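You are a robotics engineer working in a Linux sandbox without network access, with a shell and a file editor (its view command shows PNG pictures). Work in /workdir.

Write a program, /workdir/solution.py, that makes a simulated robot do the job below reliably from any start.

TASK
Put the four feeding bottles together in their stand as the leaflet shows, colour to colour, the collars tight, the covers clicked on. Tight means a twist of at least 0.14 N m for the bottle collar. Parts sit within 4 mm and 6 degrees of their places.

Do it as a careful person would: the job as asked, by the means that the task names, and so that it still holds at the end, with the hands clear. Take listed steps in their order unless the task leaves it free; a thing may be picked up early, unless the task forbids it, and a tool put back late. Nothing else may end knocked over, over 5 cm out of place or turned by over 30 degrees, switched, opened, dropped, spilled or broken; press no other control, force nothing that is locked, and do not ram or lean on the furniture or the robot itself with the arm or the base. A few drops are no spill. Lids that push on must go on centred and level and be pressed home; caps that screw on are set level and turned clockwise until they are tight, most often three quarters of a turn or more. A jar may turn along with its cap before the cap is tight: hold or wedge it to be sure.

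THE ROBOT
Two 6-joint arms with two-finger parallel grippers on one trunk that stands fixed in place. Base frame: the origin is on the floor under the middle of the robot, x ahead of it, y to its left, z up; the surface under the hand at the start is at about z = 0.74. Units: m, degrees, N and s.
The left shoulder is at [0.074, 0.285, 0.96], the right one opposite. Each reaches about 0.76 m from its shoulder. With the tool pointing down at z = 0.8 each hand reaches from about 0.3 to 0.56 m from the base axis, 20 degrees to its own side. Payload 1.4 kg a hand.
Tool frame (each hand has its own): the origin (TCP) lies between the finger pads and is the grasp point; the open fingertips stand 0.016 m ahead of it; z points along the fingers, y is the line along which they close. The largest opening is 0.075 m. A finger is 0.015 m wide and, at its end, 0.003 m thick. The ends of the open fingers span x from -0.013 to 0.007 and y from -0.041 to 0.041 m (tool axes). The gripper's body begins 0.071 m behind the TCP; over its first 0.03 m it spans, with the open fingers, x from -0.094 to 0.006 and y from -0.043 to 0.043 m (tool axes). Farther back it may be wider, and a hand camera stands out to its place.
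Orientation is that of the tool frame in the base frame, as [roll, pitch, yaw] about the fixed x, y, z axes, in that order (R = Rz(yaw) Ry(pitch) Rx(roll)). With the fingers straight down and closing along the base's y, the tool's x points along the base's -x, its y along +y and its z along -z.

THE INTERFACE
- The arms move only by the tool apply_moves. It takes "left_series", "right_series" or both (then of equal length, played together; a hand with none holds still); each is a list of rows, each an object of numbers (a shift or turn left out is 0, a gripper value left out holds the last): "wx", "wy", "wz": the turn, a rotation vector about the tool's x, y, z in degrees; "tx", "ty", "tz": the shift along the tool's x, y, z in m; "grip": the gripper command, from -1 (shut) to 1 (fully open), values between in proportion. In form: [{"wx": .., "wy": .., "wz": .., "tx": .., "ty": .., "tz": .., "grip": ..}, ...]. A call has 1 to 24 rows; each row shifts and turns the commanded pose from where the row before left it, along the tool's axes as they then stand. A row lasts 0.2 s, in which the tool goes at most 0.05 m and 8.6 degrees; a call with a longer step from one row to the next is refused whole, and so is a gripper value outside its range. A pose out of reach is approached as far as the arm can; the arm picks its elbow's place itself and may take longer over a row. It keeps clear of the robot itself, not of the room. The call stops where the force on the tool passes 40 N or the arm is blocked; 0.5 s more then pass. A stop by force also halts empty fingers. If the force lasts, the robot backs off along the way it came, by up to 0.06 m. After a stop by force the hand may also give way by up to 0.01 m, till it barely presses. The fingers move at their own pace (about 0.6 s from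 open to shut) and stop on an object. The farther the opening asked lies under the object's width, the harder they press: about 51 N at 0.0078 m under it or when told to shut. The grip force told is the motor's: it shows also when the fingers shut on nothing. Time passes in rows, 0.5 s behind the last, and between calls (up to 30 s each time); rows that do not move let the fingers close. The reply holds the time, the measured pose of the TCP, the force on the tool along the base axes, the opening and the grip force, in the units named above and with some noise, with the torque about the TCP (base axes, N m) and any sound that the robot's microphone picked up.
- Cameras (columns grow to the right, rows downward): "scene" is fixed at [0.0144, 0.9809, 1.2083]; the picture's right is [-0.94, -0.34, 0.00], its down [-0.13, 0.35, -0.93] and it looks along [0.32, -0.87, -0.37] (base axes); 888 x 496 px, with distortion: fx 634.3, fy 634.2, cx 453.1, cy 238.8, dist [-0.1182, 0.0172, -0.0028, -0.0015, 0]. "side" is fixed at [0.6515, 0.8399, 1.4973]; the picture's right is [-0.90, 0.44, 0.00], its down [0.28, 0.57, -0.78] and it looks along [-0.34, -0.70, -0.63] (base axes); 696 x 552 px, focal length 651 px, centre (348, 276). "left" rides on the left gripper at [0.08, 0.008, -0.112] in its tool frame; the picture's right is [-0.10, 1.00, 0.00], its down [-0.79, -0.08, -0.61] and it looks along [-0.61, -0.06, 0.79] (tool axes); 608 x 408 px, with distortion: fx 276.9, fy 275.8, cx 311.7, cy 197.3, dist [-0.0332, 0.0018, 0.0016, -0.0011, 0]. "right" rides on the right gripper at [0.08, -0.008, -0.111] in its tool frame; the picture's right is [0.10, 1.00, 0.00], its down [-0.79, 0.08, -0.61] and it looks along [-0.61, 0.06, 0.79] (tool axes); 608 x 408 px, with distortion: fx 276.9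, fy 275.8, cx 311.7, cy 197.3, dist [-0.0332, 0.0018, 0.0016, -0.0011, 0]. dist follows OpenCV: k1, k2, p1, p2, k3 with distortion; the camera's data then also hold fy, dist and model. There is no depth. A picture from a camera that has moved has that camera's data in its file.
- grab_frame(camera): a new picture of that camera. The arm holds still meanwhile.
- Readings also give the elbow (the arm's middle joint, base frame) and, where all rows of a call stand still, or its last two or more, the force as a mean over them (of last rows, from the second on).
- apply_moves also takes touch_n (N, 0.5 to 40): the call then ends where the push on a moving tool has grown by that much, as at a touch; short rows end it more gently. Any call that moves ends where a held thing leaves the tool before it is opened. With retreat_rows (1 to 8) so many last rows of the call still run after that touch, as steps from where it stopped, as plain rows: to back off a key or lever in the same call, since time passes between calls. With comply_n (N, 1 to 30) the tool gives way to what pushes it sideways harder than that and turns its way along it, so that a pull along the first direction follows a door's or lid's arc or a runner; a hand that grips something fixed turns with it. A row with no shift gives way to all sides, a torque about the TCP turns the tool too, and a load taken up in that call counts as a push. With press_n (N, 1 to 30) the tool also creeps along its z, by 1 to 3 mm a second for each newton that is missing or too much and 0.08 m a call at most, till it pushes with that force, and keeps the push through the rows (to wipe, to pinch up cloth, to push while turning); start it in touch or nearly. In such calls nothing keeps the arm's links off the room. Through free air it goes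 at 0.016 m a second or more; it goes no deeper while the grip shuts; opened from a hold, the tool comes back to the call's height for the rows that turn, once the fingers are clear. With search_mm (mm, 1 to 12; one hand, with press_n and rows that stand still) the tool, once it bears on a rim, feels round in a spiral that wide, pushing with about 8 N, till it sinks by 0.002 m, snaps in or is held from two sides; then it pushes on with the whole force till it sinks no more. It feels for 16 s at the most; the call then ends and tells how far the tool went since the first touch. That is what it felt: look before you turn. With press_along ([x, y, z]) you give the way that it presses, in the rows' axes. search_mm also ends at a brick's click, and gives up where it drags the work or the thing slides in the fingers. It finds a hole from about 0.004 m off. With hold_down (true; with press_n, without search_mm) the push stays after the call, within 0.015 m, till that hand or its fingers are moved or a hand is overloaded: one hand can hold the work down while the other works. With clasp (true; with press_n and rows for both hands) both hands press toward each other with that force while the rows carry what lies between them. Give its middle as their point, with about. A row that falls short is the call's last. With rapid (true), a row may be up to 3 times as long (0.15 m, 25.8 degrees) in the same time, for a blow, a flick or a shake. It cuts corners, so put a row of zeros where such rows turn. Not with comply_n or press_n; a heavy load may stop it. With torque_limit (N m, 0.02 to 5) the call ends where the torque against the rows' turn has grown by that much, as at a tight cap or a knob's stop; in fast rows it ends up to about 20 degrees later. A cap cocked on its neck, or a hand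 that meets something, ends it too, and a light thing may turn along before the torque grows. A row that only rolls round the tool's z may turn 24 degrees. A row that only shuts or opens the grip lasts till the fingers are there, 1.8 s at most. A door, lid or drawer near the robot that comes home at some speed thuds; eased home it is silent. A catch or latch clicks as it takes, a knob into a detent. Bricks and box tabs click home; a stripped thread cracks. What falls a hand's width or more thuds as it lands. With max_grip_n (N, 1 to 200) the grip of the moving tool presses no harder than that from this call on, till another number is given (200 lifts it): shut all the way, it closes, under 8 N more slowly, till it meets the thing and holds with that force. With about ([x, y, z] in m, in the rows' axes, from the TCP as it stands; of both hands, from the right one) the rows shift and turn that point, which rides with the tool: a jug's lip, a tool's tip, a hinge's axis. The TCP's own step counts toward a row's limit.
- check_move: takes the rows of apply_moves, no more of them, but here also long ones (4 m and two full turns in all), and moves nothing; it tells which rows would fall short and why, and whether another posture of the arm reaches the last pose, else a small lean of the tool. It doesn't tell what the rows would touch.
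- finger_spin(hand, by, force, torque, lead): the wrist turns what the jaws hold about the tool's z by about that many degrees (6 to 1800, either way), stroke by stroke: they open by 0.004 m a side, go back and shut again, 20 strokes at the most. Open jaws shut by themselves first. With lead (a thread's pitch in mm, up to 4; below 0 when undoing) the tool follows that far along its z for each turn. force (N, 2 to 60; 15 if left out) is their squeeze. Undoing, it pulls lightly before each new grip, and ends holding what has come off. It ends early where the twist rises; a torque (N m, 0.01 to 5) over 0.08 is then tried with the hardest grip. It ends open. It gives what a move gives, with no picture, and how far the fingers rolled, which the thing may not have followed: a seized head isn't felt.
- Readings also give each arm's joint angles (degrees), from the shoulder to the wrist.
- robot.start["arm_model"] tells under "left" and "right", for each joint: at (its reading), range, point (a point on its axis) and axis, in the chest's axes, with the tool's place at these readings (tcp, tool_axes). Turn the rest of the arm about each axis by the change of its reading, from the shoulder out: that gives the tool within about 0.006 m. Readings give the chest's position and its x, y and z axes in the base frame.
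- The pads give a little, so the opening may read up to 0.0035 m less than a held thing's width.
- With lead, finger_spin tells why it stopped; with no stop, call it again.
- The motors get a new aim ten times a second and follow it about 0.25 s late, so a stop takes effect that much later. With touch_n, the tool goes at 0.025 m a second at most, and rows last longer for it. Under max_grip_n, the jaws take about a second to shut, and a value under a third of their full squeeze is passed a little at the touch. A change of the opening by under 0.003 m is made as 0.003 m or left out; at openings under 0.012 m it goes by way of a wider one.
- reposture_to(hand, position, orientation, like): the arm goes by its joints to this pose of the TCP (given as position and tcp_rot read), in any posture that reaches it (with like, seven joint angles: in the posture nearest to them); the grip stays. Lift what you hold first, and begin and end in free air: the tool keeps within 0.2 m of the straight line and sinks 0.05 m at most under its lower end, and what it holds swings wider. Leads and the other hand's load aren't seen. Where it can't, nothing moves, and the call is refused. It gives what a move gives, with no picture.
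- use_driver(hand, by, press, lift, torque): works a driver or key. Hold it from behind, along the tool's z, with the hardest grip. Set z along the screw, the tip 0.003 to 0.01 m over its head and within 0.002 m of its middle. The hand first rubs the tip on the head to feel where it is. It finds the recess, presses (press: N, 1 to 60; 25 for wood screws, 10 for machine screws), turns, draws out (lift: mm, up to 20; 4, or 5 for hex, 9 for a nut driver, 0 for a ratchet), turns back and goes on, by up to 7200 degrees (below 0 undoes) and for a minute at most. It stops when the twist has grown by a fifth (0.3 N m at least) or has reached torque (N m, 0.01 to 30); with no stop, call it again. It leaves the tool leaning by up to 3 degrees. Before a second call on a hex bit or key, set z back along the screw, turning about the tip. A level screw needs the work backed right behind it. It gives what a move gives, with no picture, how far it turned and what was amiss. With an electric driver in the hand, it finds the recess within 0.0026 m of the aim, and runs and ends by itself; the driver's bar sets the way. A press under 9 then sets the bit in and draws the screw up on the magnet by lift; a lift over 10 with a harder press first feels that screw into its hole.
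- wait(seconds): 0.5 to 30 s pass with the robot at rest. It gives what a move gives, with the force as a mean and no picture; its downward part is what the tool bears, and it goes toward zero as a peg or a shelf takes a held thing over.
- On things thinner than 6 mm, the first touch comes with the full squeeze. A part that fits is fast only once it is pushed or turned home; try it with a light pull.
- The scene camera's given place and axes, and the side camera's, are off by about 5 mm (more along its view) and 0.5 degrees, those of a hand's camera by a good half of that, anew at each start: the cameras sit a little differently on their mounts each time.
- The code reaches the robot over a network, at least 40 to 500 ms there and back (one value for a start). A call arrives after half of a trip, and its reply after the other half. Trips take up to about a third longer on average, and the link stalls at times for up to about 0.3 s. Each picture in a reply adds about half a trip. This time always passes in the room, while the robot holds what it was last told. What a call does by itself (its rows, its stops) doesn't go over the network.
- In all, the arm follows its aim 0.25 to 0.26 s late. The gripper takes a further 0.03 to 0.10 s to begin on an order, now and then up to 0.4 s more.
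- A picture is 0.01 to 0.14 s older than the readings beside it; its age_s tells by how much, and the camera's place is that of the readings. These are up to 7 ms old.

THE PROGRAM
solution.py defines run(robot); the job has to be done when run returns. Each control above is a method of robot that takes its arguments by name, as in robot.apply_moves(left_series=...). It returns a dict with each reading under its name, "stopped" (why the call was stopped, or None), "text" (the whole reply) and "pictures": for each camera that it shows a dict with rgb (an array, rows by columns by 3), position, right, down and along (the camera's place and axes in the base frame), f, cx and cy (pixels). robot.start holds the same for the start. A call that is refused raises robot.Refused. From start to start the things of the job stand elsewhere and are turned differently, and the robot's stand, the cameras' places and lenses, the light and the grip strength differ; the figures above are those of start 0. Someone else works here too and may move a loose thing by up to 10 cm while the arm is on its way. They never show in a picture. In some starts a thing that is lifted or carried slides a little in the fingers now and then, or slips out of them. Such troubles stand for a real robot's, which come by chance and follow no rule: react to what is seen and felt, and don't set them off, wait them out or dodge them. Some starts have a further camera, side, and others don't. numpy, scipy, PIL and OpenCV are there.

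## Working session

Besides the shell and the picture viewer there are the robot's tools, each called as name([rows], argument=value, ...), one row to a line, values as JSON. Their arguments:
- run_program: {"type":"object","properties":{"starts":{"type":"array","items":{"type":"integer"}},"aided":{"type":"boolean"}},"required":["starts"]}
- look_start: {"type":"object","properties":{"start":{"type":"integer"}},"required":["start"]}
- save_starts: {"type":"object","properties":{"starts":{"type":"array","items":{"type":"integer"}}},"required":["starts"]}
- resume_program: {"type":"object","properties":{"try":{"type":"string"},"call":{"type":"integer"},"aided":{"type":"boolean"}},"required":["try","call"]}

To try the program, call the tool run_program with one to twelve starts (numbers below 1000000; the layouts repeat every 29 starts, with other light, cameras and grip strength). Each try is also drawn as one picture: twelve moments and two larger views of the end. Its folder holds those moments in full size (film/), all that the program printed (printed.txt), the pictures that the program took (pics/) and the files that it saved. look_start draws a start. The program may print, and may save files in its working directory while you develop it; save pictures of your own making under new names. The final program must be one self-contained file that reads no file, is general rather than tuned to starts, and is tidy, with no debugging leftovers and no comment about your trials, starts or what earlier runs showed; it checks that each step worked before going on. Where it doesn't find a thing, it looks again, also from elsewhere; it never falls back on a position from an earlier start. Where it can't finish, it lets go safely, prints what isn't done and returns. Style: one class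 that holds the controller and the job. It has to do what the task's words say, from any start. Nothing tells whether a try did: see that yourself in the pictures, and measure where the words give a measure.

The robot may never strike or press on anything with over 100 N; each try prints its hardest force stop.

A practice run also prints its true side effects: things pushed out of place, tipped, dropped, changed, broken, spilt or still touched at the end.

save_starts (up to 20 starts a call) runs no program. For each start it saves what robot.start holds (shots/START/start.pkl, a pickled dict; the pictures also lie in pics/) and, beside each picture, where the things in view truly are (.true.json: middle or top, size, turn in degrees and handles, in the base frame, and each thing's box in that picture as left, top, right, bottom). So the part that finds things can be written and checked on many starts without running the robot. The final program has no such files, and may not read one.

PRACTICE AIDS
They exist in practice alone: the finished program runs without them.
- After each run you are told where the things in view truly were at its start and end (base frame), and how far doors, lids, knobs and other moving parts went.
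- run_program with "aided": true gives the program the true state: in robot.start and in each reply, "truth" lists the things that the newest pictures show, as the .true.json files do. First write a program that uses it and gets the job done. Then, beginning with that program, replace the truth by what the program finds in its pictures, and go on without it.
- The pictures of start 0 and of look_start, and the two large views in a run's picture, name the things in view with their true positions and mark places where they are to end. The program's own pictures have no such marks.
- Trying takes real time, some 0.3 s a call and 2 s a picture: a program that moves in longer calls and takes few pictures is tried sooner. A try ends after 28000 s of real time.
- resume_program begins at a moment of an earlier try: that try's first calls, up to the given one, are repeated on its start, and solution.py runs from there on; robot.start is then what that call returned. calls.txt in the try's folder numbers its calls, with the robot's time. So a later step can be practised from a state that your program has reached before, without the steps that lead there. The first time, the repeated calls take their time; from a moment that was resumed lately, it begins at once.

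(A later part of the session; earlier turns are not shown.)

```bash
cd /workdir; ls; wc -l src/*.py lib/*.py tools/*; ls runs | tail -8
```

```text
cal1.pkl
cal2.pkl
cal_0.pkl
cal_3.pkl
cal_8.pkl
lib
pics
runs
shots
solution.py
src
start0
tools
v
   108 src/a_head.py
   200 src/b_geom.py
   166 src/c_vis.py
   366 src/d_see.py
   191 src/e_move.py
   116 src/f_survey.py
    79 src/g_plan.py
   125 src/h_handle.py
   303 src/i_job.py
    87 lib/dev.py
    39 lib/devtools.py
    59 lib/exp.py
  1654 lib/job.py
    29 lib/kin.py
    45 lib/mot.py
   105 lib/vis.py
     2 tools/build.sh
    69 tools/bundle.py
    95 tools/calib.py
    10 tools/col.py
     9 tools/dm.py
     2 tools/ed.py
    19 tools/edges.py
    26 tools/fix.py
     5 tools/full.py
    42 tools/geo.py
    22 tools/idt.py
    37 tools/kerr.py
    24 tools/kerr2.py
    22 tools/kerr3.py
     3 tools/lg.sh
    18 tools/mont.py
    15 tools/replay.py
     7 tools/stiff.py
    10 tools/surv.py
    23 tools/top.py
    19 tools/truth.py
     5 tools/up.py
  4156 total
023_start25
023_start26
023_start5
023_start6
023_start7
023_start8
024_start0
024_start22
```

```bash
cd /workdir; cat src/a_head.py src/b_geom.py
```

```text
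"""Puts four feeding bottles together in their stand.

Every part is a turned shape. The hand cameras find the parts by colour and outline, and one Kalman
filter keeps their poses together with the errors of the arms' readings. Each part is then picked
up, measured in the fingers, fitted and checked, in the order of the leaflet.
"""
from types import SimpleNamespace as Record

import cv2
import numpy as np
from scipy.spatial.transform import Rotation

DEG = np.pi / 180
UP = np.array([0.0, 0.0, 1.0])
TABLE = 0.74

# The robot. Joint angles are counted so that both arms have the same equations.
SIDE = {"left": 1, "right": -1}
LINKS = np.array([0.264, 0.2522, 0.0741])
SHOULDER_OFFSET = 0.02
ELBOW_STRAIGHT = 13.76 * DEG
WRIST_TO_TCP = np.array([0.0443, 0.0, 0.166])
JOINT_LOW = np.array([-125, -80, 34, -86, -80, -117]) * DEG
JOINT_HIGH = np.array([125, 110, 165, 87, 80, 117]) * DEG
JOINT_STIFFNESS = np.array([80, 80, 80, 10, 10, 10])  # N m per radian
JOINT_GIVE = np.array([0, 0.05, 0.1, 0.5, 1.5, 0]) * DEG  # per N m of the arm's own weight
FULL_GAP = 0.075
PINCH = np.array([0.002, 0.0, 0.009])  # the middle of the fingers' ends
FINGERTIP = np.array([0.002, 0.0, 0.016])
# Cuts through a finger: z, least x, greatest x and thickness, in the tool frame.
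FINGER = np.array([[15, -3, 7.5, 2], [8, -7, 7.5, 3], [0, -13, 7.5, 3.5], [-14, -25, 8, 6.5],
                   [-28, -35, 8, 13], [-47, -50, 8, 22], [-62, -92, 8, 23]]) / 1000
# Balls (x, y, z, radius) that fill the gripper's body, the wrist and the camera.
HAND = np.array([[x, y, -85, 17] for x in (-79, -56, -32, -9) for y in (-28, 0, 28)]
                + [[-44, 0, -120, 36], [-44, 0, -160, 36], [-90, 0, -165, 38], [5, 0, -140, 14],
                   [30, 0, -135, 12], [55, 0, -130, 12], [85, 0, -118, 23]]) / 1000

# An arm's share of the filter's state, with the spread expected of each entry.
BASE_SHIFT, BASE_TURN, OFFSET, DRIFT = slice(0, 3), slice(3, 6), slice(6, 12), slice(12, 18)
GIVE, MOUNT_SHIFT, MOUNT_TURN = slice(18, 20), slice(20, 23), slice(23, 26)
ARM_SPREAD = np.r_[0.012, 0.005, 0.006, np.array([0.4, 0.8, 0.4, 0.4, 0.6, 0.7, 3.5, 3, 3]) * DEG,
                   np.array([0.05, 0.05, 0.07, 0.12, 0.12, 0.1]) * DEG, 0.3, 0.3,
                   0.003, 0.003, 0.004, np.full(3, 0.3 * DEG)]
ARM_SIZE = len(ARM_SPREAD)

# The parts: profiles (radius, height) in mm, and the circles that show on them.
COLOURS = ("pink", "blue", "yellow", "green")
PROFILES = {kind: np.array([(0, points[0][1])] + points + [(0, points[-1][1])]) / 1000 for kind, points in {
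    "ring": [(30.6, 6.5), (31.1, 35.7)],
    "bottle": [(20.4, 0), (25.1, 4.5), (25.3, 39.4), (25.3, 93.5), (17.5, 109), (18.5, 113.2),
               (17.9, 122.8), (17.3, 123.6)],
    "vent": [(4.4, 0), (4.6, 63), (13.4, 75.3), (13.5, 88.8), (17.1, 89.2), (17.3, 91.4),
             (11.3, 91.8), (7.2, 97.5)],
    "teat": [(16.7, 0), (17.4, 2.1), (14.6, 2.6), (13.6, 14.4), (11.6, 18.9), (10, 21.5), (6.4, 27),
             (5.2, 37.5), (2.4, 40)],
    "collar": [(23.8, 0), (24.1, 10.3), (22.5, 13.9), (20, 21.1)],
    "cover": [(24.7, 0), (24.6, 23.6), (21.6, 37.5), (17, 49.1), (13.7, 50.9)],
}.items()}
RIM, HOLE, LABEL_FOOT, LABEL_TOP = range(4)
LABEL = (0.0394, 0.0935)
CIRCLES = {"collar": [(0.0138, 0.021, HOLE)],
           "bottle": [(0.0253, LABEL[0], LABEL_FOOT), (0.0253, LABEL[1], LABEL_TOP)]}
# Hue from and to, saturation from and to, least chroma, least brightness. Two paints look deeper in the shade.
PAINTS = [("pink", 305, 350, 0.22, 2, 22, 0), ("blue", 204, 235, 0.52, 2, 22, 0),
          ("green", 100, 156, 0.33, 2, 20, 0),
          ("yellow", 29, 68, 0.33, 2, 48, 0), ("yellow", 33, 60, 0.66, 2, 21, 0),
          ("pale blue", 186, 221, 0.11, 0.56, 14, 65), ("pale blue", 183, 209, 0.35, 2, 13, 25)]
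PAINTED_MIDDLE = {"ring": 0.022, "bottle": 0.066, "vent": 0.064, "teat": 0.014, "collar": 0.01, "cover": 0.025}
# How far a part's axis leans from upright when it rests on the table; first the usual way, then on its side.
RESTING_TILTS = {"ring": [0], "bottle": [0, 90], "vent": [82], "teat": [0, 109], "collar": [0, 88, 180],
                 "cover": [0, 92, 180]}
# Cylinders (radius, from height, to height) that enclose each part.
HULLS = {kind: np.array(cylinders) / 1000 for kind, cylinders in {
    "ring": [(31, 0, 36)], "bottle": [(25.3, 0, 102), (20, 102, 124)],
    "vent": [(4.6, 0, 66), (13.5, 68, 97), (17.3, 89, 92)], "teat": [(17.4, 0, 3), (14.5, 3, 20), (8, 20, 40)],
    "collar": [(24, 0, 21)], "cover": [(24.7, 0, 30), (22.5, 30, 51)], "post": [(10, 0, 45)]}.items()}
# Grips: where along the axis, the width there, and the opening to come with. Parts are fitted with the first.
GRIPS = {kind: [Record(height=height / 1000, width=width / 1000, opening=opening / 1000)
                for height, width, opening in grips] for kind, grips in {
    "bottle": [(83, 50, 68), (55, 50, 60), (117, 36, 48)], "vent": [(90, 34, 47), (80, 27, 38), (58, 9, 22)],
    "teat": [(13.5, 28, 46), (32, 11, 24)], "collar": [(11, 48, 64), (11, 48, 56)],
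    "cover": [(20, 49, 66), (38, 43, 53)]}.items()}
# How each part is handled, in the leaflet's order: the grip force, the best angle between its axis and the tool,
# the heights to pause at over its seat, that seat's height over the bottle's foot, and where along its axis
# the part rests on the seat.
HANDLING = {kind: Record(**dict(zip("force lean pauses seat rim".split(), row))) for kind, row in {
    "bottle": (30, 15, (0.05, 0.035), 0.0, 0.0), "vent": (20, 65, (0.105, 0.04), 0.034, 0.089),
    "teat": (6, 15, (0.035, 0.015), 0.126, 0.0), "collar": (25, 10, (0.062, 0.03), 0.1145, 0.0),
    "cover": (10, 10, (0.06, 0.03), 0.122, 0.0)}.items()}
TEAT_SQUASH = 0.2
TIGHT_SEAT = 0.111
TIGHT_TORQUE = 0.28
WEDGE = 9 * DEG
MOST_SETBACKS = 9
LEANS = np.arange(-180, 180, 5) * DEG
SPINS = np.arange(0, 360, 10) * DEG
STANDOFF = 0.065

# The left hand's views of the table, mirrored for the right: x and y looked at, azimuth, tilt, distance.
SURVEY = [(0.42, 0.05, -70, 5, 0.39), (0.40, -0.10, -75, 20, 0.42), (0.26, 0.12, -90, 0, 0.38),
          (0.40, 0.30, -90, 0, 0.39), (0.56, 0.15, -25, 25, 0.42), (0.62, 0.10, -30, 42, 0.48),
          (0.58, 0.42, 10, 22, 0.42), (0.34, 0.42, 25, 0, 0.39), (0.40, 0.58, 85, 15, 0.42),
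          (0.40, 0.36, 90, 5, 0.39), (0.36, 0.22, 55, 2, 0.37), (0.33, -0.02, -95, 32, 0.42)]
# The fixtures: half the length and half the depth of their footprints.
STAND, RACK, LEAFLET = (0.18, 0.044), (0.118, 0.028), (0.21, 0.03)
PLATE = 0.008
DETOUR = 1.5
RESTING_COST = 0.8


# ---------------------------------------------------------------- geometry

def norm(v):
    return np.linalg.norm(v, axis=-1)


def unit(v):
    return v / (norm(v)[..., None] + 1e-12)


def ramp(x, low, high):
    return np.clip((x - low) / (high - low), 0, 1)


def heading(angle):
    return np.stack([np.cos(angle), np.sin(angle), 0 * angle], -1)


def turn(axis, angle):
    """Rotation matrices about the coordinate axis of that number."""
    i, j = (axis + 1) % 3, (axis + 2) % 3
    rot = np.zeros(np.shape(angle) + (3, 3))
    rot[..., axis, axis] = 1
    rot[..., i, i] = rot[..., j, j] = np.cos(angle)
    rot[..., j, i] = np.sin(angle)
    rot[..., i, j] = -rot[..., j, i]
    return rot


def rotation(vector):
    return Rotation.from_rotvec(np.array(vector)).as_matrix()


def rotation_vector(rot):
    return Rotation.from_matrix(rot).as_rotvec()


def axes_round(axis):
    """A rotation matrix whose z is the given axis and whose y is level, or nearly."""
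    y = unit(np.cross(axis, UP if abs(axis[2]) < 0.9 else [1, 0, 0]))
    return np.stack([np.cross(y, axis), y, axis], 1)


def axes_at(tilts):
    """Axes that lean from upright by these angles (degrees), all the way round."""
    return [np.sin(tilt) * heading(azimuth) + np.cos(tilt) * UP for tilt in np.multiply(tilts, DEG)
            for azimuth in np.linspace(0, 2 * np.pi, max(1, round(24 * np.sin(tilt))), endpoint=False)]


def angle_between(one, other):
    return np.arctan2(norm(np.cross(one, other)), one @ other)


def make_pose(position, rot):
    pose = np.zeros(np.broadcast_shapes(np.shape(position)[:-1], np.shape(rot)[:-2]) + (4, 4))
    pose[..., :3, :3], pose[..., :3, 3], pose[..., 3, 3] = rot, position, 1
    return pose


def shifted(pose, shift):
    return make_pose(pose[..., :3, 3] + shift, pose[..., :3, :3])


def between(start, end, share):
    """Poses on the straight way from one pose to another."""
    swing = rotation_vector(end[:3, :3] @ start[:3, :3].T)
    return make_pose(start[:3, 3] + share * (end - start)[:3, 3], rotation(share * swing) @ start[:3, :3])


def steps_between(start, end, shift, swing):
    """Poses that lead straight to the end, in steps no longer than this shift and this turn."""
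    angle = norm(rotation_vector(end[:3, :3] @ start[:3, :3].T))
    count = int(max(norm((end - start)[:3, 3]) / shift, angle / swing)) + 1
    return between(start, end, np.arange(1, count + 1)[:, None] / count)


def carry(pose, points):
    """Points given in a frame, expressed outside it."""
    return points @ np.swapaxes(pose[..., :3, :3], -1, -2) + pose[..., None, :3, 3]


def outside_by(beyond):
    """The distance from a box-like shape, given how far a point lies beyond each pair of its faces."""
    return norm(np.maximum(beyond, 0)) + np.minimum(beyond.max(-1), 0)


def from_box(points, pose, half):
    return outside_by(np.abs((points - pose[:3, 3]) @ pose[:3, :3]) - half)


def swung(pose, pivot, vectors):
    """A pose turned about a point by each of these rotation vectors."""
    rot = rotation(vectors)
    return make_pose(pivot - rot @ pivot, rot) @ pose


def aligned(pose, foot, axis, new_foot, new_axis):
    """A pose that goes along with a part from one place to another."""
    swing = unit(np.cross(axis, new_axis)) * angle_between(axis, new_axis)
    return shifted(swung(pose, foot, swing), new_foot - foot)


def poses_round(place, axis, leans, point):
    """Tool poses that have a point of the tool at a place, for each lean from an axis and each spin round it."""
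    rot = axes_round(axis) @ turn(2, SPINS) @ turn(1, np.pi - leans)[:, None]
    return make_pose(place - rot @ point, rot)


def tool_pose(position, azimuth, tilt, roll=0):
    """The tool pointing down, tilted towards an azimuth and rolled about its z (degrees)."""
    return make_pose(position, turn(2, azimuth * DEG) @ turn(1, np.pi - tilt * DEG) @ turn(2, roll * DEG))


# ---------------------------------------------------------------- kinematics

def other_hand(hand):
    return next(name for name in SIDE if name != hand)


def arm_base(hand):
    return np.array([0.06, 0.3 * SIDE[hand], 0.96])


def forward(q):
    """Shoulder, elbow, forearm's end and wrist, and the tool's pose, all from the arm's base."""
    swing = turn(2, q[..., 0])
    lean = np.cumsum(q[..., 1:4], -1) - [0, ELBOW_STRAIGHT, 0]
    links = LINKS[:, None] * np.stack([np.sin(lean), 0 * lean, np.cos(lean)], -1)
    points = np.cumsum(np.concatenate([0 * links[..., :1, :], links], -2), -2) + [SHOULDER_OFFSET, 0, 0]
    points = points @ np.swapaxes(swing, -1, -2)
    rot = swing @ turn(1, lean[..., 2]) @ turn(0, q[..., 4]) @ turn(2, q[..., 5])
    return points, make_pose(points[..., 3, :] + rot @ WRIST_TO_TCP, rot)


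def inverse(pose):
    """Joint angles for a tool pose given from the arm's base; out of reach, the elbow is straight."""
    wrist = pose[..., :3, 3] - pose[..., :3, :3] @ WRIST_TO_TCP
    swing = np.arctan2(wrist[..., 1], wrist[..., 0])
    rot = turn(2, -swing) @ pose[..., :3, :3]
    pitch = np.arctan2(rot[..., 0, 2], rot[..., 2, 2]) % (2 * np.pi)
    out = norm(wrist[..., :2]) - SHOULDER_OFFSET - LINKS[2] * np.sin(pitch)
    up = wrist[..., 2] - LINKS[2] * np.cos(pitch)
    upper, fore = LINKS[:2]
    bend = np.arccos(np.clip((out ** 2 + up ** 2 - upper ** 2 - fore ** 2) / (2 * upper * fore), -1, 1))
    lift = np.arctan2(out, up) - np.arctan2(fore * np.sin(bend), upper + fore * np.cos(bend))
    elbow = bend + ELBOW_STRAIGHT
    return np.stack([swing, lift, elbow, pitch - lift - elbow, -np.arcsin(np.clip(rot[..., 1, 2], -1, 1)),
                     np.arctan2(rot[..., 1, 0], rot[..., 1, 1])], -1)


def joint_errors(state, q):
    """True minus read joint angles: fixed offsets, a drift, and the give under the arm's weight."""
    points, tool = forward(q)
    wrist, along = points[..., 3:, :], tool[..., None, :3, 2]
    centres = np.concatenate([(points[..., :3, :] + points[..., 1:, :]) / 2, wrist + 0.065 * along], -2)
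    weights = 9.8 * np.array([1.5, 1.0, 0.45, 1.1])
    across = heading(q[..., 0] + np.pi / 2)
    axes = [across] * 3 + [(tool[..., :3, :3] @ turn(2, -q[..., 5]))[..., 0]]
    sag = np.zeros(np.shape(q))
    for k, axis in enumerate(axes):
        moment = np.cross(UP, weights[k:] @ (centres[..., k:, :] - points[..., k:k + 1, :]))
        sag[..., k + 1] = JOINT_GIVE[k + 1] * (axis * moment).sum(-1)
    errors = state[..., OFFSET] + state[..., DRIFT] + sag
    errors[..., 3:5] += state[..., GIVE] * sag[..., 3:5]
    return errors


def yielding(q, point, force):
    """How far each joint's aim has to lead for a point of the tool to push with a force."""
    places = forward(q[..., None, :] + 1e-6 * np.eye(7, 6))[1][..., :3, :] @ np.r_[point, 1]
    work = (places * force[..., None, :]).sum(-1)
    return (work[..., :6] - work[..., 6:]) / 1e-6 * (1 / JOINT_STIFFNESS + JOINT_GIVE)


def parked(hand):
    return inverse(tool_pose([0.16, 0.22 * SIDE[hand], 0.06], 55 * SIDE[hand], 10))


def true_base(hand, state):
    return make_pose(arm_base(hand) + state[..., BASE_SHIFT], rotation(state[..., BASE_TURN]))


def true_arm(hand, state, q):
    """Where the arm's joints and its tool truly are when the joints read q."""
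    points, tool = forward(q + joint_errors(state, q + state[..., OFFSET]))
    base = true_base(hand, state)
    return carry(base, points), base @ tool


def joints_for(hand, state, pose):
    """The joint readings at which the tool truly has that pose."""
    q = inverse(np.linalg.inv(true_base(hand, state)) @ pose)
    return q - joint_errors(state, q - joint_errors(state, q) + state[OFFSET])


def read_pose(reply, hand):
    rot = Rotation.from_euler("xyz", reply[hand + "_tcp_rot"], degrees=True).as_matrix()
    return make_pose(np.array(reply[hand + "_position"]) - arm_base(hand), rot)
```

```bash
cd /workdir; cat src/c_vis.py; 
```

```text
# ---------------------------------------------------------------- pictures

def camera_pose(picture):
    axes = np.stack([picture["right"], picture["down"], picture["along"]], 1)
    return make_pose(np.array(picture["position"]), Rotation.from_matrix(axes).as_matrix())


def make_view(picture, rack_hue):
    """A picture with its lens, and for each paint a map of how well the pixels agree with it."""
    rgb = np.asarray(picture["rgb"], np.float32)
    hue, saturation, value = cv2.split(cv2.cvtColor(cv2.GaussianBlur(rgb, (0, 0), 0.7), cv2.COLOR_RGB2HSV))
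    paint = {"white": ramp(saturation, 0.3, 0.17) * ramp(value, 75, 115)}
    for name, hue0, hue1, sat0, sat1, chroma, bright in PAINTS:
        if name == "pale blue":  # a blue cast brings the rack's hue up to that of the vents
            hue0 += float(np.clip(rack_hue - 178, 0, 16))
        agreement = (ramp(hue, hue0 - 3, hue0 + 3) * ramp(hue, hue1 + 3, hue1 - 3)
                     * ramp(saturation, sat0 * 0.8, sat0 * 1.2) * ramp(saturation, sat1 * 1.15, sat1 * 0.85)
                     * ramp(saturation * value, chroma * 0.7, chroma * 1.3)
                     * ramp(value, bright * 0.8 - 1, bright * 1.2))
        paint[name] = np.maximum(agreement, paint.get(name, 0))
    return Record(rgb=rgb, paint=paint, size=np.array(rgb.shape[1::-1]), pose=camera_pose(picture),
                  focal=np.array([picture["f"], picture.get("fy", picture["f"])]),
                  centre=np.array([picture["cx"], picture["cy"]]) - 0.5,
                  lens=np.array(picture.get("dist", [0] * 5), float))


def project(view, points):
    local = (points - view.pose[:3, 3]) @ view.pose[:3, :3]
    x, y = np.moveaxis(np.clip(local[..., :2] / np.maximum(local[..., 2:], 1e-3), -2, 2), -1, 0)
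    k1, k2, p1, p2, k3 = view.lens
    r2 = np.minimum(x * x + y * y, 2.5)
    gain = 1 + r2 * (k1 + r2 * (k2 + r2 * k3))
    return view.centre + view.focal * np.stack([x * gain + 2 * p1 * x * y + p2 * (r2 + 2 * x * x),
                                                y * gain + p1 * (r2 + 2 * y * y) + 2 * p2 * x * y], -1)


def pixel_slopes(view, points):
    """How the points' pixels change as the points move."""
    steps = project(view, points[..., None, :] + 1e-5 * np.eye(3)) - project(view, points)[..., None, :]
    return np.swapaxes(steps, -1, -2) / 1e-5


def rays(view, pixels):
    flat = ((np.reshape(pixels, (-1, 1, 2)) - view.centre) / view.focal).astype(float)
    flat = cv2.undistortPoints(flat, np.eye(3), view.lens)[:, 0]
    return unit(np.c_[flat, np.ones(len(flat))]) @ view.pose[:3, :3].T


def at_height(view, pixel, height):
    """The point of that height which a pixel shows."""
    eye, ray = view.pose[:3, 3], rays(view, pixel)[0]
    return eye + ray * (height - eye[2]) / min(ray[2], -0.05)


def sample(image, pixels):
    pixels = np.asarray(pixels, np.float32)
    return cv2.remap(image, pixels[..., 0], pixels[..., 1], cv2.INTER_LINEAR, borderMode=cv2.BORDER_REPLICATE)


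def ray_hits(kind, foot, axis, eye, directions):
    """How far along each ray a part's surface lies; infinite where the ray misses it."""
    profile = PROFILES[kind]
    (r0, h0), (r1, h1) = profile[:-1].T, profile[1:].T + [[0], [1e-6]]
    height, climb = (eye - foot) @ axis, (directions @ axis)[:, None] + 1e-9
    origin, sideways = eye - foot - height * axis, directions - climb * axis
    a, b = (sideways ** 2).sum(1)[:, None], (sideways @ origin)[:, None]
    start, span = (h0 - height) / climb, (h1 - h0) / climb
    square = a * span ** 2 - (r1 - r0) ** 2 + 1e-18
    linear = (a * start + b) * span - r0 * (r1 - r0)
    root = linear ** 2 - square * (a * start ** 2 + 2 * b * start + origin @ origin - r0 ** 2)
    share = (np.multiply.outer([-1, 1], np.sqrt(np.maximum(root, 0))) - linear) / square
    distance = start + share * span
    return np.where((root >= 0) & (share >= 0) & (share <= 1) & (distance > 0), distance, np.inf).min((0, 2))


def subset(record, keep):
    return Record(**{name: values[keep] for name, values in vars(record).items()})


def outline(view, kind, foot, axis, spacing=3.0):
    """Points along a part's outline and circles as the view would show them, with outward normals."""
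    profile, axes, eye = PROFILES[kind], axes_round(axis), view.pose[:3, 3]
    local = (eye - foot) @ axes
    step = spacing * max(0.08, norm(local - profile[-1, 1] * UP / 2)) / view.focal[0]
    rows = []
    for radius, height, mark in [(*corner, RIM) for corner in profile[1:-1]] + CIRCLES.get(kind, []):
        angles = np.arange(0, 2 * np.pi, min(step / radius, 0.8))
        rows.append(np.c_[angles, np.tile([radius, height, 0, 0, mark], (len(angles), 1))])
    for low, high in zip(profile[1:-2], profile[2:-1]):
        slope = high - low
        grazing = (low[0] * slope[1] - (low[1] - local[2]) * slope[0]) / (slope[1] * norm(local[:2]) + 1e-12)
        if abs(grazing) < 1:
            count = max(1, int(norm(slope) / step))
            along = low + np.outer((np.arange(count) + 0.5) / count, slope)
            for angle in np.arctan2(local[1], local[0]) + np.arccos(grazing) * np.array([-1, 1]):
                rows.append(np.c_[np.full(count, angle), along, np.tile([*slope, RIM], (count, 1))])
    angle, radius, height, widen, rise, mark = np.concatenate(rows).T[..., None]
    radial = heading(angle[:, 0]) @ axes.T
    points = foot + radius * radial + height * axis
    tangent = np.where(rise > 0, widen * radial + rise * axis, np.cross(axis, radial))
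    ray, distance = unit(points - eye), norm(points - eye)
    normal = unit(np.cross(tangent, ray))
    one, other = (ray_hits(kind, foot, axis, eye, unit(ray + sign * 0.15 / view.focal[0] * normal))
                  for sign in (1, -1))
    outward = np.select([mark == HOLE, mark == LABEL_FOOT], [-radial, -axis], axis)
    mark = mark[:, 0]
    normal *= np.where(mark == RIM, np.where(np.isinf(one), 1, -1), np.sign((normal * outward).sum(1)))[:, None]
    facing = np.abs(np.maximum(one, other) - distance) < 0.002
    shown = np.where(mark == RIM, np.isinf(one) != np.isinf(other), facing)
    slopes = pixel_slopes(view, points)
    across = unit(np.einsum("nij,nj->ni", slopes, tangent)[:, ::-1] * [1, -1])
    across *= np.sign(np.einsum("ni,nij,nj->n", across, slopes, normal))[:, None]
    painted = np.full(len(points), True)
    if kind == "bottle":
        inner = unit(ray - 2 / view.focal[0] * normal)
        height = local[2] + np.minimum(ray_hits(kind, foot, axis, eye, inner), 9) * (inner @ axis)
        painted = (LABEL[0] < height) & (height < LABEL[1])
    line = Record(points=points, pixels=project(view, points), across=across, mark=mark, distance=distance,
                  slopes=np.einsum("ni,nij->nj", across, slopes), painted=painted)
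    return subset(line, shown & (painted | (mark == RIM)) & (ray @ view.pose[:3, 2] > 0.3))


def in_sight(view, pixels):
    """Which pixels lie in the picture and are not covered by the hand."""
    inside = ((pixels > 3) & (pixels < view.size - 4)).all(-1)
    column, row = np.moveaxis(np.clip(pixels, 0, view.size - 1).astype(int), -1, 0)
    return inside & ~view.covered[row, column]


def find_edges(view, line, colour, reach):
    """Searches across an outline for the edge of that paint: offsets in pixels and their weights."""
    steps = np.arange(-reach - 3, reach + 3.01, 0.5)
    pixels = line.pixels[:, None] + steps[:, None] * line.across[:, None]
    paint, rgb = sample(view.paint[colour], pixels), sample(view.rgb, pixels)
    if not line.painted.all():
        paint[~line.painted] = sample(view.paint["white"], pixels[~line.painted])
    lit = paint * rgb.max(2)
    lit = np.minimum(1, 1.5 * (lit / (lit.max(1, keepdims=True) + 10)) ** 2)
    paint = np.where((line.mark == HOLE)[:, None], lit, paint)
    count, rows = len(steps) - 12, np.arange(len(pixels))
    fall = sum(paint[:, 6 - k:6 - k + count] - paint[:, 6 + k:6 + k + count] for k in range(2, 6)) / 4
    rough = (fall * (1 - 0.3 * (steps[6:-6] / reach) ** 2)).argmax(1) + 6
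    change = (rgb[rows, rough - 4] + rgb[rows, rough - 5] - rgb[rows, rough + 4] - rgb[rows, rough + 5]) / 2
    level = np.einsum("nsc,nc->ns", rgb, unit(change))
    drop = np.pad(level[:, :-4] + level[:, 1:-3] - level[:, 3:-1] - level[:, 4:], ((0, 0), (2, 2)))
    peak = rough - 3 + drop[rows[:, None], rough[:, None] + np.arange(-3, 4)].argmax(1)
    before, top, after = (drop[rows, peak + k] for k in (-1, 0, 1))
    offset = steps[peak] + 0.25 * np.clip((before - after) / np.minimum(before - 2 * top + after, -1e-6), -1, 1)
    offset += 0.4 * (change.sum(1) < 0)  # a bright background bleeds into the part
    found = (fall[rows, rough - 6] > 0.35) & (norm(change) > 18) & (top >= np.maximum(before, after))
    return offset, found * np.clip(norm(change) / 60, 0, 1)


def best_shift(paint, line, window):
    """The shift, up to a window of pixels, at which an outline best encloses paint, and how well it does."""
    line = subset(line, line.painted & (line.mark != HOLE))
    line = subset(line, slice(None, None, len(line.mark) // 60 + 1))
    size = 2 * window + 1
    total = np.zeros((size, size), np.float32)
    for sign in (1, -1):
        for pixel in line.pixels - sign * 2 * line.across:
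            total += sign * cv2.getRectSubPix(paint, (size, size), tuple(pixel))
    row, column = np.unravel_index(total.argmax(), total.shape)
    return np.array([column, row]) - window, total.max() / max(len(line.mark), 8)
```

```bash
cd /workdir; cat src/d_see.py
```

```text
def finger_corners(gap, side):
    """Corners of the cuts through one finger, in the tool frame."""
    return np.array([[x, side * (gap / 2 + y), z] for z, *span, thick in FINGER for x in span for y in (0, thick)])


def resting_height(kind, axis):
    """How high a part's foot lies over the surface that it rests on."""
    return (PROFILES[kind] @ [norm(axis[:2]), -axis[2]]).max()


class BottleJob:
    """The controller and the job."""

    def __init__(self, robot):
        self.robot, self.reply = robot, robot.start
        self.parts, self.posts, self.eyes = [], [], []
        self.surveyed, self.work_area, self.heard = False, None, ""
        self.boxes = {"robot": (make_pose([0, 0, 0.8], np.eye(3)), np.array([0.17, 0.44, 0.062]))}
        self.random = np.random.default_rng(0)
        self.state = np.zeros(2 * ARM_SIZE + 6 * 4 * len(PROFILES))
        self.cov = np.diag(np.r_[ARM_SPREAD, ARM_SPREAD, 0 * self.state[2 * ARM_SIZE:]] ** 2)
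        self.arms = {}
        for k, hand in enumerate(SIDE):
            index = np.arange(k * ARM_SIZE, (k + 1) * ARM_SIZE)
            tool = shifted(read_pose(self.reply, hand), arm_base(hand))
            self.arms[hand] = Record(index=index, state=self.state[index[0]:index[-1] + 1], held=None,
                                     mount=np.linalg.inv(tool) @ camera_pose(self.reply["pictures"][hand]),
                                     aim=read_pose(self.reply, hand), looked_from=self.joints(hand), rack_hue=0)
        for kind in PROFILES:
            for colour in COLOURS:
                at = 2 * ARM_SIZE + 6 * len(self.parts)
                self.parts.append(Record(
                    kind=kind, paint={"vent": "pale blue", "teat": "yellow"}.get(kind, colour),
                    index=np.arange(at, at + 6), foot=self.state[at:at + 3], axis=self.state[at + 3:at + 6],
                    known=False, lost=True, hand=None, ring=None, fitted=False, done=False, setbacks=0,
                    sightings=0, match=0.0, share=0.0))
        self.rings = self.parts[:4]

    # ------------------------------------------------------------ where things are

    def joints(self, hand):
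        return inverse(read_pose(self.reply, hand))

    def tool(self, hand):
        return true_arm(hand, self.arms[hand].state, self.joints(hand))[1]

    def solve(self, hand, pose):
        return joints_for(hand, self.arms[hand].state, pose)

    def gap(self, hand):
        return self.reply[hand + "_finger_gap"]

    def where(self, part, tool=None):
        """A part's foot and axis in the base frame; those of a held part are kept in the tool frame."""
        if part.hand is None:
            return part.foot.copy(), part.axis.copy()
        tool = self.tool(part.hand) if tool is None else tool
        return tool[:3, :3] @ part.foot + tool[:3, 3], tool[:3, :3] @ part.axis

    def set_part(self, part, foot, axis, spread, lean):
        """Starts a part's estimate afresh, with these spreads of its position and of its axis."""
        part.foot[:], part.axis[:] = foot, unit(axis)
        self.cov[part.index], self.cov[:, part.index] = 0, 0
        self.doubt([part], spread, lean)

    def tie(self, part, base, height, spread, lean):
        """Starts a part's estimate afresh on the axis of another part, at a height above that one's foot."""
        link = np.eye(6) + height * np.eye(6, k=3)
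        self.state[part.index] = link @ self.state[base.index]
        self.cov[part.index] = link @ self.cov[base.index]
        self.cov[:, part.index] = self.cov[:, base.index] @ link.T
        self.doubt([part], spread, lean, part.foot + HANDLING[part.kind].rim * part.axis)

    def doubt(self, parts, spread, lean, pivot=None):
        """Allows for a common shift of these parts, and a turn about a pivot or the first one's foot."""
        moves, pivot = np.zeros((6, len(self.state))), parts[0].foot if pivot is None else pivot
        lean = np.reshape(lean, (-1, 1))
        for part in parts:
            moves[:3, part.index[:3]] = np.eye(3) * spread
            moves[3:, part.index[:3]] = np.cross(np.eye(3), part.foot - pivot) * lean
            moves[3:, part.index[3:]] = np.cross(np.eye(3), part.axis) * lean
        self.cov += moves.T @ moves

    # ------------------------------------------------------------ seeing

    def look(self, hand):
        """Takes a picture with a hand's camera and brings the estimates up to date with it."""
        view = self.open_view(hand, self.robot.grab_frame(camera=hand)["pictures"][hand])
        self.eyes.append(view.pose[:3, 3])
        self.track(view)
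        self.discover(view)
        return view

    def open_view(self, hand, picture):
        arm = self.arms[hand]
        view = make_view(picture, arm.rack_hue)
        view.hand, view.q = hand, inverse(shifted(view.pose @ np.linalg.inv(arm.mount), -arm_base(hand)))
        keep = np.exp(-norm(view.q - arm.looked_from) / (30 * DEG))
        drift, arm.looked_from = arm.index[DRIFT], view.q
        self.state[drift] *= keep
        self.cov[drift] *= keep
        self.cov[:, drift] *= keep
        self.cov[drift, drift] += (1.03 - keep ** 2) * ARM_SPREAD[DRIFT] ** 2
        self.aim(view)
        nudged = self.camera(hand, arm.state + 1e-5 * np.eye(ARM_SIZE), view.q)[1] @ np.linalg.inv(view.pose)
        view.twists = np.c_[nudged[:, :3, 3], rotation_vector(nudged[:, :3, :3])].T / 1e-5
        covered = np.zeros(view.rgb.shape[:2], np.uint8)
        body = np.array([[x, y, z] for x in (-0.094, 0.008) for y in (-0.07, 0.07) for z in (-0.09, -0.064)])
        for corners in [finger_corners(self.gap(hand), side) for side in (1, -1)] + [body]:
            pixels = project(view, carry(view.tool, corners)).astype(np.int32)
            cv2.fillConvexPoly(covered, cv2.convexHull(pixels), 1)
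        margin = int(7 + 3000 * np.sqrt(np.diag(self.cov)[arm.index[MOUNT_SHIFT]].max()))
        view.covered = cv2.dilate(covered, np.ones((margin, margin))) > 0
        return view

    def camera(self, hand, state, q):
        tool = true_arm(hand, state, q)[1]
        return tool, tool @ self.arms[hand].mount @ make_pose(state[..., MOUNT_SHIFT],
                                                              rotation(state[..., MOUNT_TURN]))

    def aim(self, view):
        view.tool, view.pose = self.camera(view.hand, self.arms[view.hand].state, view.q)

    def seen_at(self, view, part):
        return self.where(part, view.tool if part.hand == view.hand else None)

    def middle(self, view, part):
        foot, axis = self.seen_at(view, part)
        return foot + axis * PROFILES[part.kind][-1, 1] / 2

    def visible_outline(self, view, part):
        """The share of a part's outline that nothing hides, and that shows against another paint."""
        line = outline(view, part.kind, *self.seen_at(view, part))
        whole, eye = len(line.mark), view.pose[:3, 3]
        if part.hand and part.kind == "teat":  # the fingers squash it
            across, middle = view.tool[:3, 1], self.middle(view, part)
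            line.points -= TEAT_SQUASH * np.outer((line.points - middle) @ across, across)
            line.pixels = project(view, line.points)
        line = subset(line, in_sight(view, line.pixels))
        for other in self.parts:
            if other.index is part.index or other.lost or not len(line.mark):
                continue
            towards = self.middle(view, other) - eye
            size = norm(PROFILES[other.kind] - [0, PROFILES[other.kind][-1, 1] / 2]).max()
            if norm(np.cross(unit(line.points - eye), towards)).min() > size + 0.004:
                continue
            within, beyond = (ray_hits(other.kind, *self.seen_at(view, other), eye,
                                       rays(view, line.pixels + shift * line.across)) for shift in (-2, 2.5))
            alike = other.paint == part.paint and other.kind != "bottle"
            hidden = (within < line.distance - 0.002) | (beyond < line.distance - 0.012)
            line = subset(line, ~hidden & ~(alike & np.isfinite(beyond) & (line.mark == RIM)))
        return line, len(line.mark) / max(whole, 1)

    def sensitivity(self, view, part, points, slopes):
        """How picture measures with these slopes at points of a part change with the state."""
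        rows = np.zeros((len(points), len(self.state)))
        arm, (foot, axis) = self.arms[view.hand], self.seen_at(view, part)
        rows[:, arm.index] = -np.c_[slopes, np.cross(points, slopes)] @ view.twists
        frame = np.eye(3)
        if part.hand:
            rows[:, arm.index[:MOUNT_SHIFT.start]] = 0
            frame = view.tool[:3, :3]
        rows[:, part.index] = np.c_[slopes @ frame, np.cross(np.cross(points - foot, slopes), axis) @ frame]
        return rows

    def centre_on(self, view, parts):
        """Shifts the estimates till the parts' outlines lie on their paint, as a start for the edge fit."""
        cov = self.cov.copy()

        def forecast(part):
            point = self.middle(view, part)
            rows = self.sensitivity(view, part, np.array([point, point]), pixel_slopes(view, point))
            return project(view, point), rows, rows @ cov @ rows.T + 1.2 ** 2 * np.eye(2)

        for _ in range(3):
            matches = []
            for part in parts:
                pixel, _, spread = forecast(part)
                window = int(min(50, 3.5 * np.sqrt(np.linalg.eigvalsh(spread)[1])))
                if window > 5 and (window < 20 or part.kind not in ("vent", "teat")):
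                    line = self.visible_outline(view, part)[0]
                    shift, score = best_shift(view.paint[part.paint], line, window)
                    if score > 0.45 and line.painted.sum() > 14:
                        matches.append((score, part, pixel + shift))
            for _, part, found in sorted(matches, key=lambda match: -match[0]):
                pixel, rows, spread = forecast(part)
                if (found - pixel) @ np.linalg.solve(spread, found - pixel) < 20:
                    gain = cov @ rows.T @ np.linalg.inv(spread)
                    self.state += gain @ (found - pixel)
                    cov -= gain @ rows @ cov
                    self.aim(view)
            if not matches:
                break

    def fit_edges(self, view, parts, prior, cov, reaches):
        """An iterated Kalman update from the parts' edges. Returns the new covariance."""
        posterior = cov
        for reach in reaches:
            size = len(prior)
            normal = np.zeros((size + 1, size + 1))
            for part in parts:
                line, part.share = self.visible_outline(view, part)
                part.shown, part.match, part.support = line.painted.sum(), 0.0, 0
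                if part.shown < 8:
                    continue
                # A cover's sides mirror what is round them, so its paint ends less sharply.
                blur = max(1, 0.001 * (part.kind == "cover") * view.focal[0] / line.distance.mean())
                offset, weight = find_edges(view, line, part.paint, round(reach * blur))
                offset /= blur
                close = (weight > 0) & (np.abs(offset) < max(reach - 1, 1.2))
                part.match = close[line.painted].mean()
                part.support = close.sum() - 2 * (~close & line.painted).sum()
                if part.match < 0.45:
                    continue
                weight *= np.where(line.painted, 1, 0.4) / (1 + (offset / (0.4 * reach)) ** 2)
                weight *= min(1, 25 / weight.sum()) / 0.45 ** 2
                rows = self.sensitivity(view, part, line.points, line.slopes) / blur
                rows = np.c_[rows, offset + rows @ (self.state - prior)]
                swell = 0.25 ** 2 + (0.00015 * view.focal[0] / line.distance.mean()) ** 2
                common = weight @ rows  # a swelling of the whole outline tells nothing
                normal += (rows.T * weight) @ rows - np.outer(common, common) / (weight.sum() + 1 / swell)
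            posterior = np.linalg.solve(np.eye(size) + cov @ normal[:size, :size], cov)
            self.state[:] = prior + posterior @ normal[:size, size]
            for part in self.parts:
                part.axis[:] = unit(part.axis)
            self.aim(view)
        return (posterior + posterior.T) / 2

    def track(self, view):
        parts = []
        for part in self.parts:
            part.match, part.shown, part.share = 0.0, 0, 0.0
            if part.known and part.hand in (None, view.hand):
                local = (self.middle(view, part) - view.pose[:3, 3]) @ view.pose[:3, :3]
                if norm(local) < 0.62 and local[2] > 0.5 * norm(local):
                    parts.append(part)
        prior = self.state.copy()
        self.centre_on(view, parts)
        self.cov = self.fit_edges(view, parts, prior, self.cov, (4, 3, 2, 2))
        for part in parts:
            if part.match > 0.6 and part.share > 0.3:
                part.lost, part.sightings = False, part.sightings + 1
            elif part.match < 0.3 and part.share > 0.6 and part.shown > 25 and not (part.hand or part.fitted):
                part.lost = True
            if not (part.hand or part.fitted) and any(
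                    other is not part and other.kind == part.kind and not other.lost and not other.hand
                    and norm(self.middle(view, other) - self.middle(view, part)) < 0.008 for other in parts):
                part.known, part.lost = False, True  # one thing has been taken for two

    def unexplained_blobs(self, view, paint):
        """Patches of a paint over the table that belong to no known part."""
        mask = ((view.paint[paint] > 0.5) & ~view.covered).astype(np.uint8)
        for part in self.parts:
            if not part.lost and (part.paint == paint or part.kind == "bottle"):
                pixels = outline(view, part.kind, *self.seen_at(view, part)).pixels
                if len(pixels) > 2 and part.kind == "vent":
                    for pixel in pixels:
                        cv2.circle(mask, tuple(pixel.astype(int)), 3, 0, -1)
                    foot, axis = self.seen_at(view, part)
                    for radius, height in PROFILES["vent"][1:5]:
                        point = foot + height * axis
                        size = int(radius * view.focal[0] / norm(point - view.pose[:3, 3]))
                        cv2.circle(mask, tuple(project(view, point).astype(int)), size, 0, -1)
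                elif len(pixels) > 2 and part.paint == paint:
                    hull = cv2.convexHull(pixels.astype(np.int32))
                    cv2.fillConvexPoly(mask, hull, 0)
                    cv2.polylines(mask, [hull], True, 0, 5)
        _, labels, stats, centres = cv2.connectedComponentsWithStats(mask)
        for (*_, width, height, area), centre in zip(stats[1:], centres[1:]):
            point = at_height(view, centre, TABLE + 0.02)
            distance = norm(point - view.pose[:3, 3])
            above = np.array([at_height(view, centre, TABLE + height) for height in (0.09, 0.14, 0.19)])
            printed = "leaflet" in self.boxes and from_box(above, *self.boxes["leaflet"]).min() < 0
            if (area * (distance / view.focal[0]) ** 2 > 0.018 ** 2 and area > 40 and distance < 0.58
                    and 0.1 < point[0] < 0.95 and abs(point[1]) < 0.9 and not printed):
                yield centre, max(width, height), mask

    def discover(self, view):
        """Searches a view for the parts whose place is not known."""
        for paint in dict.fromkeys(part.paint for part in self.parts):
            for _ in range(3):
                missing = [part for part in self.parts if part.paint == paint and part.lost]
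                if not missing or not any(self.identify(view, missing, *blob)
                                          for blob in self.unexplained_blobs(view, paint)):
                    break

    def best_fit(self, view, guesses, spreads):
        """Fits the likeliest of some guesses at a part to the picture's edges. Returns the best, if any fits."""
        saved, tried, best = self.state.copy(), [], None
        for guess in sorted(guesses, key=lambda guess: -guess.score):
            if guess.score < 0.3 or len(tried) == 4 + len(guesses) // 60:
                break
            if any(other.kind == guess.kind and norm(other.foot - guess.foot) < 0.008
                   and angle_between(other.axis, guess.axis) < 20 * DEG for other in tried):
                continue
            tried.append(guess)
            probe = Record(**{**vars(guess.part), "kind": guess.kind})
            probe.foot[:], probe.axis[:] = guess.foot, guess.axis
            cov = np.zeros_like(self.cov)
            cov[probe.index, probe.index] = np.square(spreads(guess.axis))
            self.fit_edges(view, [probe], self.state.copy(), cov, (4, 3, 2, 2))
            if probe.match > 0.5 and probe.support > (best.support if best else -np.inf):
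                best = Record(**{**vars(probe), "foot": probe.foot.copy(), "axis": probe.axis.copy()})
            self.state[:] = saved
        return best

    def identify(self, view, missing, centre, size, mask):
        """Tries the shapes of their paint on a blob, and takes the best one if it is one of these parts."""
        image = view.paint[missing[0].paint] * cv2.dilate(mask, np.ones((3, 3)))

        def guesses(kind, axes, lift=0.0):
            """The shape with each of these axes, moved over the table to where it best covers the blob."""
            for axis in axes:
                offset = axis * PAINTED_MIDDLE[kind]
                height = TABLE + lift + (kind != "ring") * resting_height(kind, axis) + offset[2]
                middle = at_height(view, centre, height)
                for window in (min(40, size // 2 + 2), 10):
                    shift, score = best_shift(image, outline(view, kind, middle - offset, axis), window)
                    middle = at_height(view, project(view, middle) + shift, height)
                    if score < 0.25 or norm(shift) < 4:
                        break
                yield Record(part=missing[0], kind=kind, foot=middle - offset, axis=axis, score=score)

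        def resting(axis):
            return np.r_[0.01, 0.01, np.array([0.003, 0.15, 0.15, 0.05]) * (abs(axis[2]) < 0.9)]

        def propped(_):
            return np.r_[np.full(3, 0.015), np.full(3, 0.15)]

        wanted = dict.fromkeys(part.kind for part in missing if self.surveyed and part.kind != "ring")
        kinds = dict.fromkeys(part.kind for part in self.parts if part.paint == missing[0].paint)
        spreads = resting
        best = self.best_fit(view, [guess for kind in kinds for guess in guesses(
            kind, axes_at(RESTING_TILTS[kind][:None if kind in wanted else 1]))], spreads)
        if wanted and not (best and best.match > 0.85):  # it may lean on something or lie on it
            aloft = at_height(view, centre, TABLE + 0.14)
            lifts = [0.0, 0.025] + [0.125] * any(norm((ring.foot - aloft)[:2]) < 0.04 for ring in self.rings)
            other = self.best_fit(view, [guess for kind in wanted for lift in lifts
                                         for guess in guesses(kind, axes_at(range(0, 181, 15)), lift)], propped)
            if other and (not best or other.support > best.support + 0.3 * best.shown):
                best, spreads = other, propped
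        choices = [part for part in missing if best and part.kind == best.kind]
        if not choices or best.match < 0.72 or best.share < 0.6 or best.support < 12:
            return False
        part = min(choices, key=lambda choice: norm(choice.foot - best.foot))
        part.known, part.lost, part.sightings = True, False, -2 if spreads is propped else 0
        self.set_part(part, best.foot, best.axis, [0.05, 0.05, spreads(best.axis)[2] + 0.0001],
                      spreads(best.axis)[:2:-1])
        self.cov = self.fit_edges(view, [part], self.state.copy(), self.cov, (2, 2))
        return True

    def find_in_fingers(self, view, part):
        """Searches a view for a held part that may have slid or swung, and takes a pose that fits better."""
        guesses, down = [], unit(-view.tool[2, :3] * [1, 0, 1])
        for swing in rotation(np.outer(np.arange(-48, 49, 8) * DEG, [0, 1, 0])):
            for slide in np.arange(-0.006, 0.025, 0.003):
                guess = Record(part=part, kind=part.kind, index=part.index, hand=part.hand, paint=part.paint,
                               foot=PINCH + swing @ (part.foot - PINCH) + slide * down, axis=swing @ part.axis)
                guess.score = best_shift(view.paint[part.paint], self.visible_outline(view, guess)[0], 2)[1]
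                guesses.append(guess)
        best = self.best_fit(view, guesses, lambda _: [0.004, 0.001, 0.004, 0.07, 0.01, 0.07])
        if best and best.match > part.match + 0.15 and best.share > 0.6 * part.share:
            self.set_part(part, best.foot, best.axis, [0.002, 0.001, 0.002], [0.01, 0.04, 0.01])
            self.cov = self.fit_edges(view, [part], self.state.copy(), self.cov, (2, 2))
```

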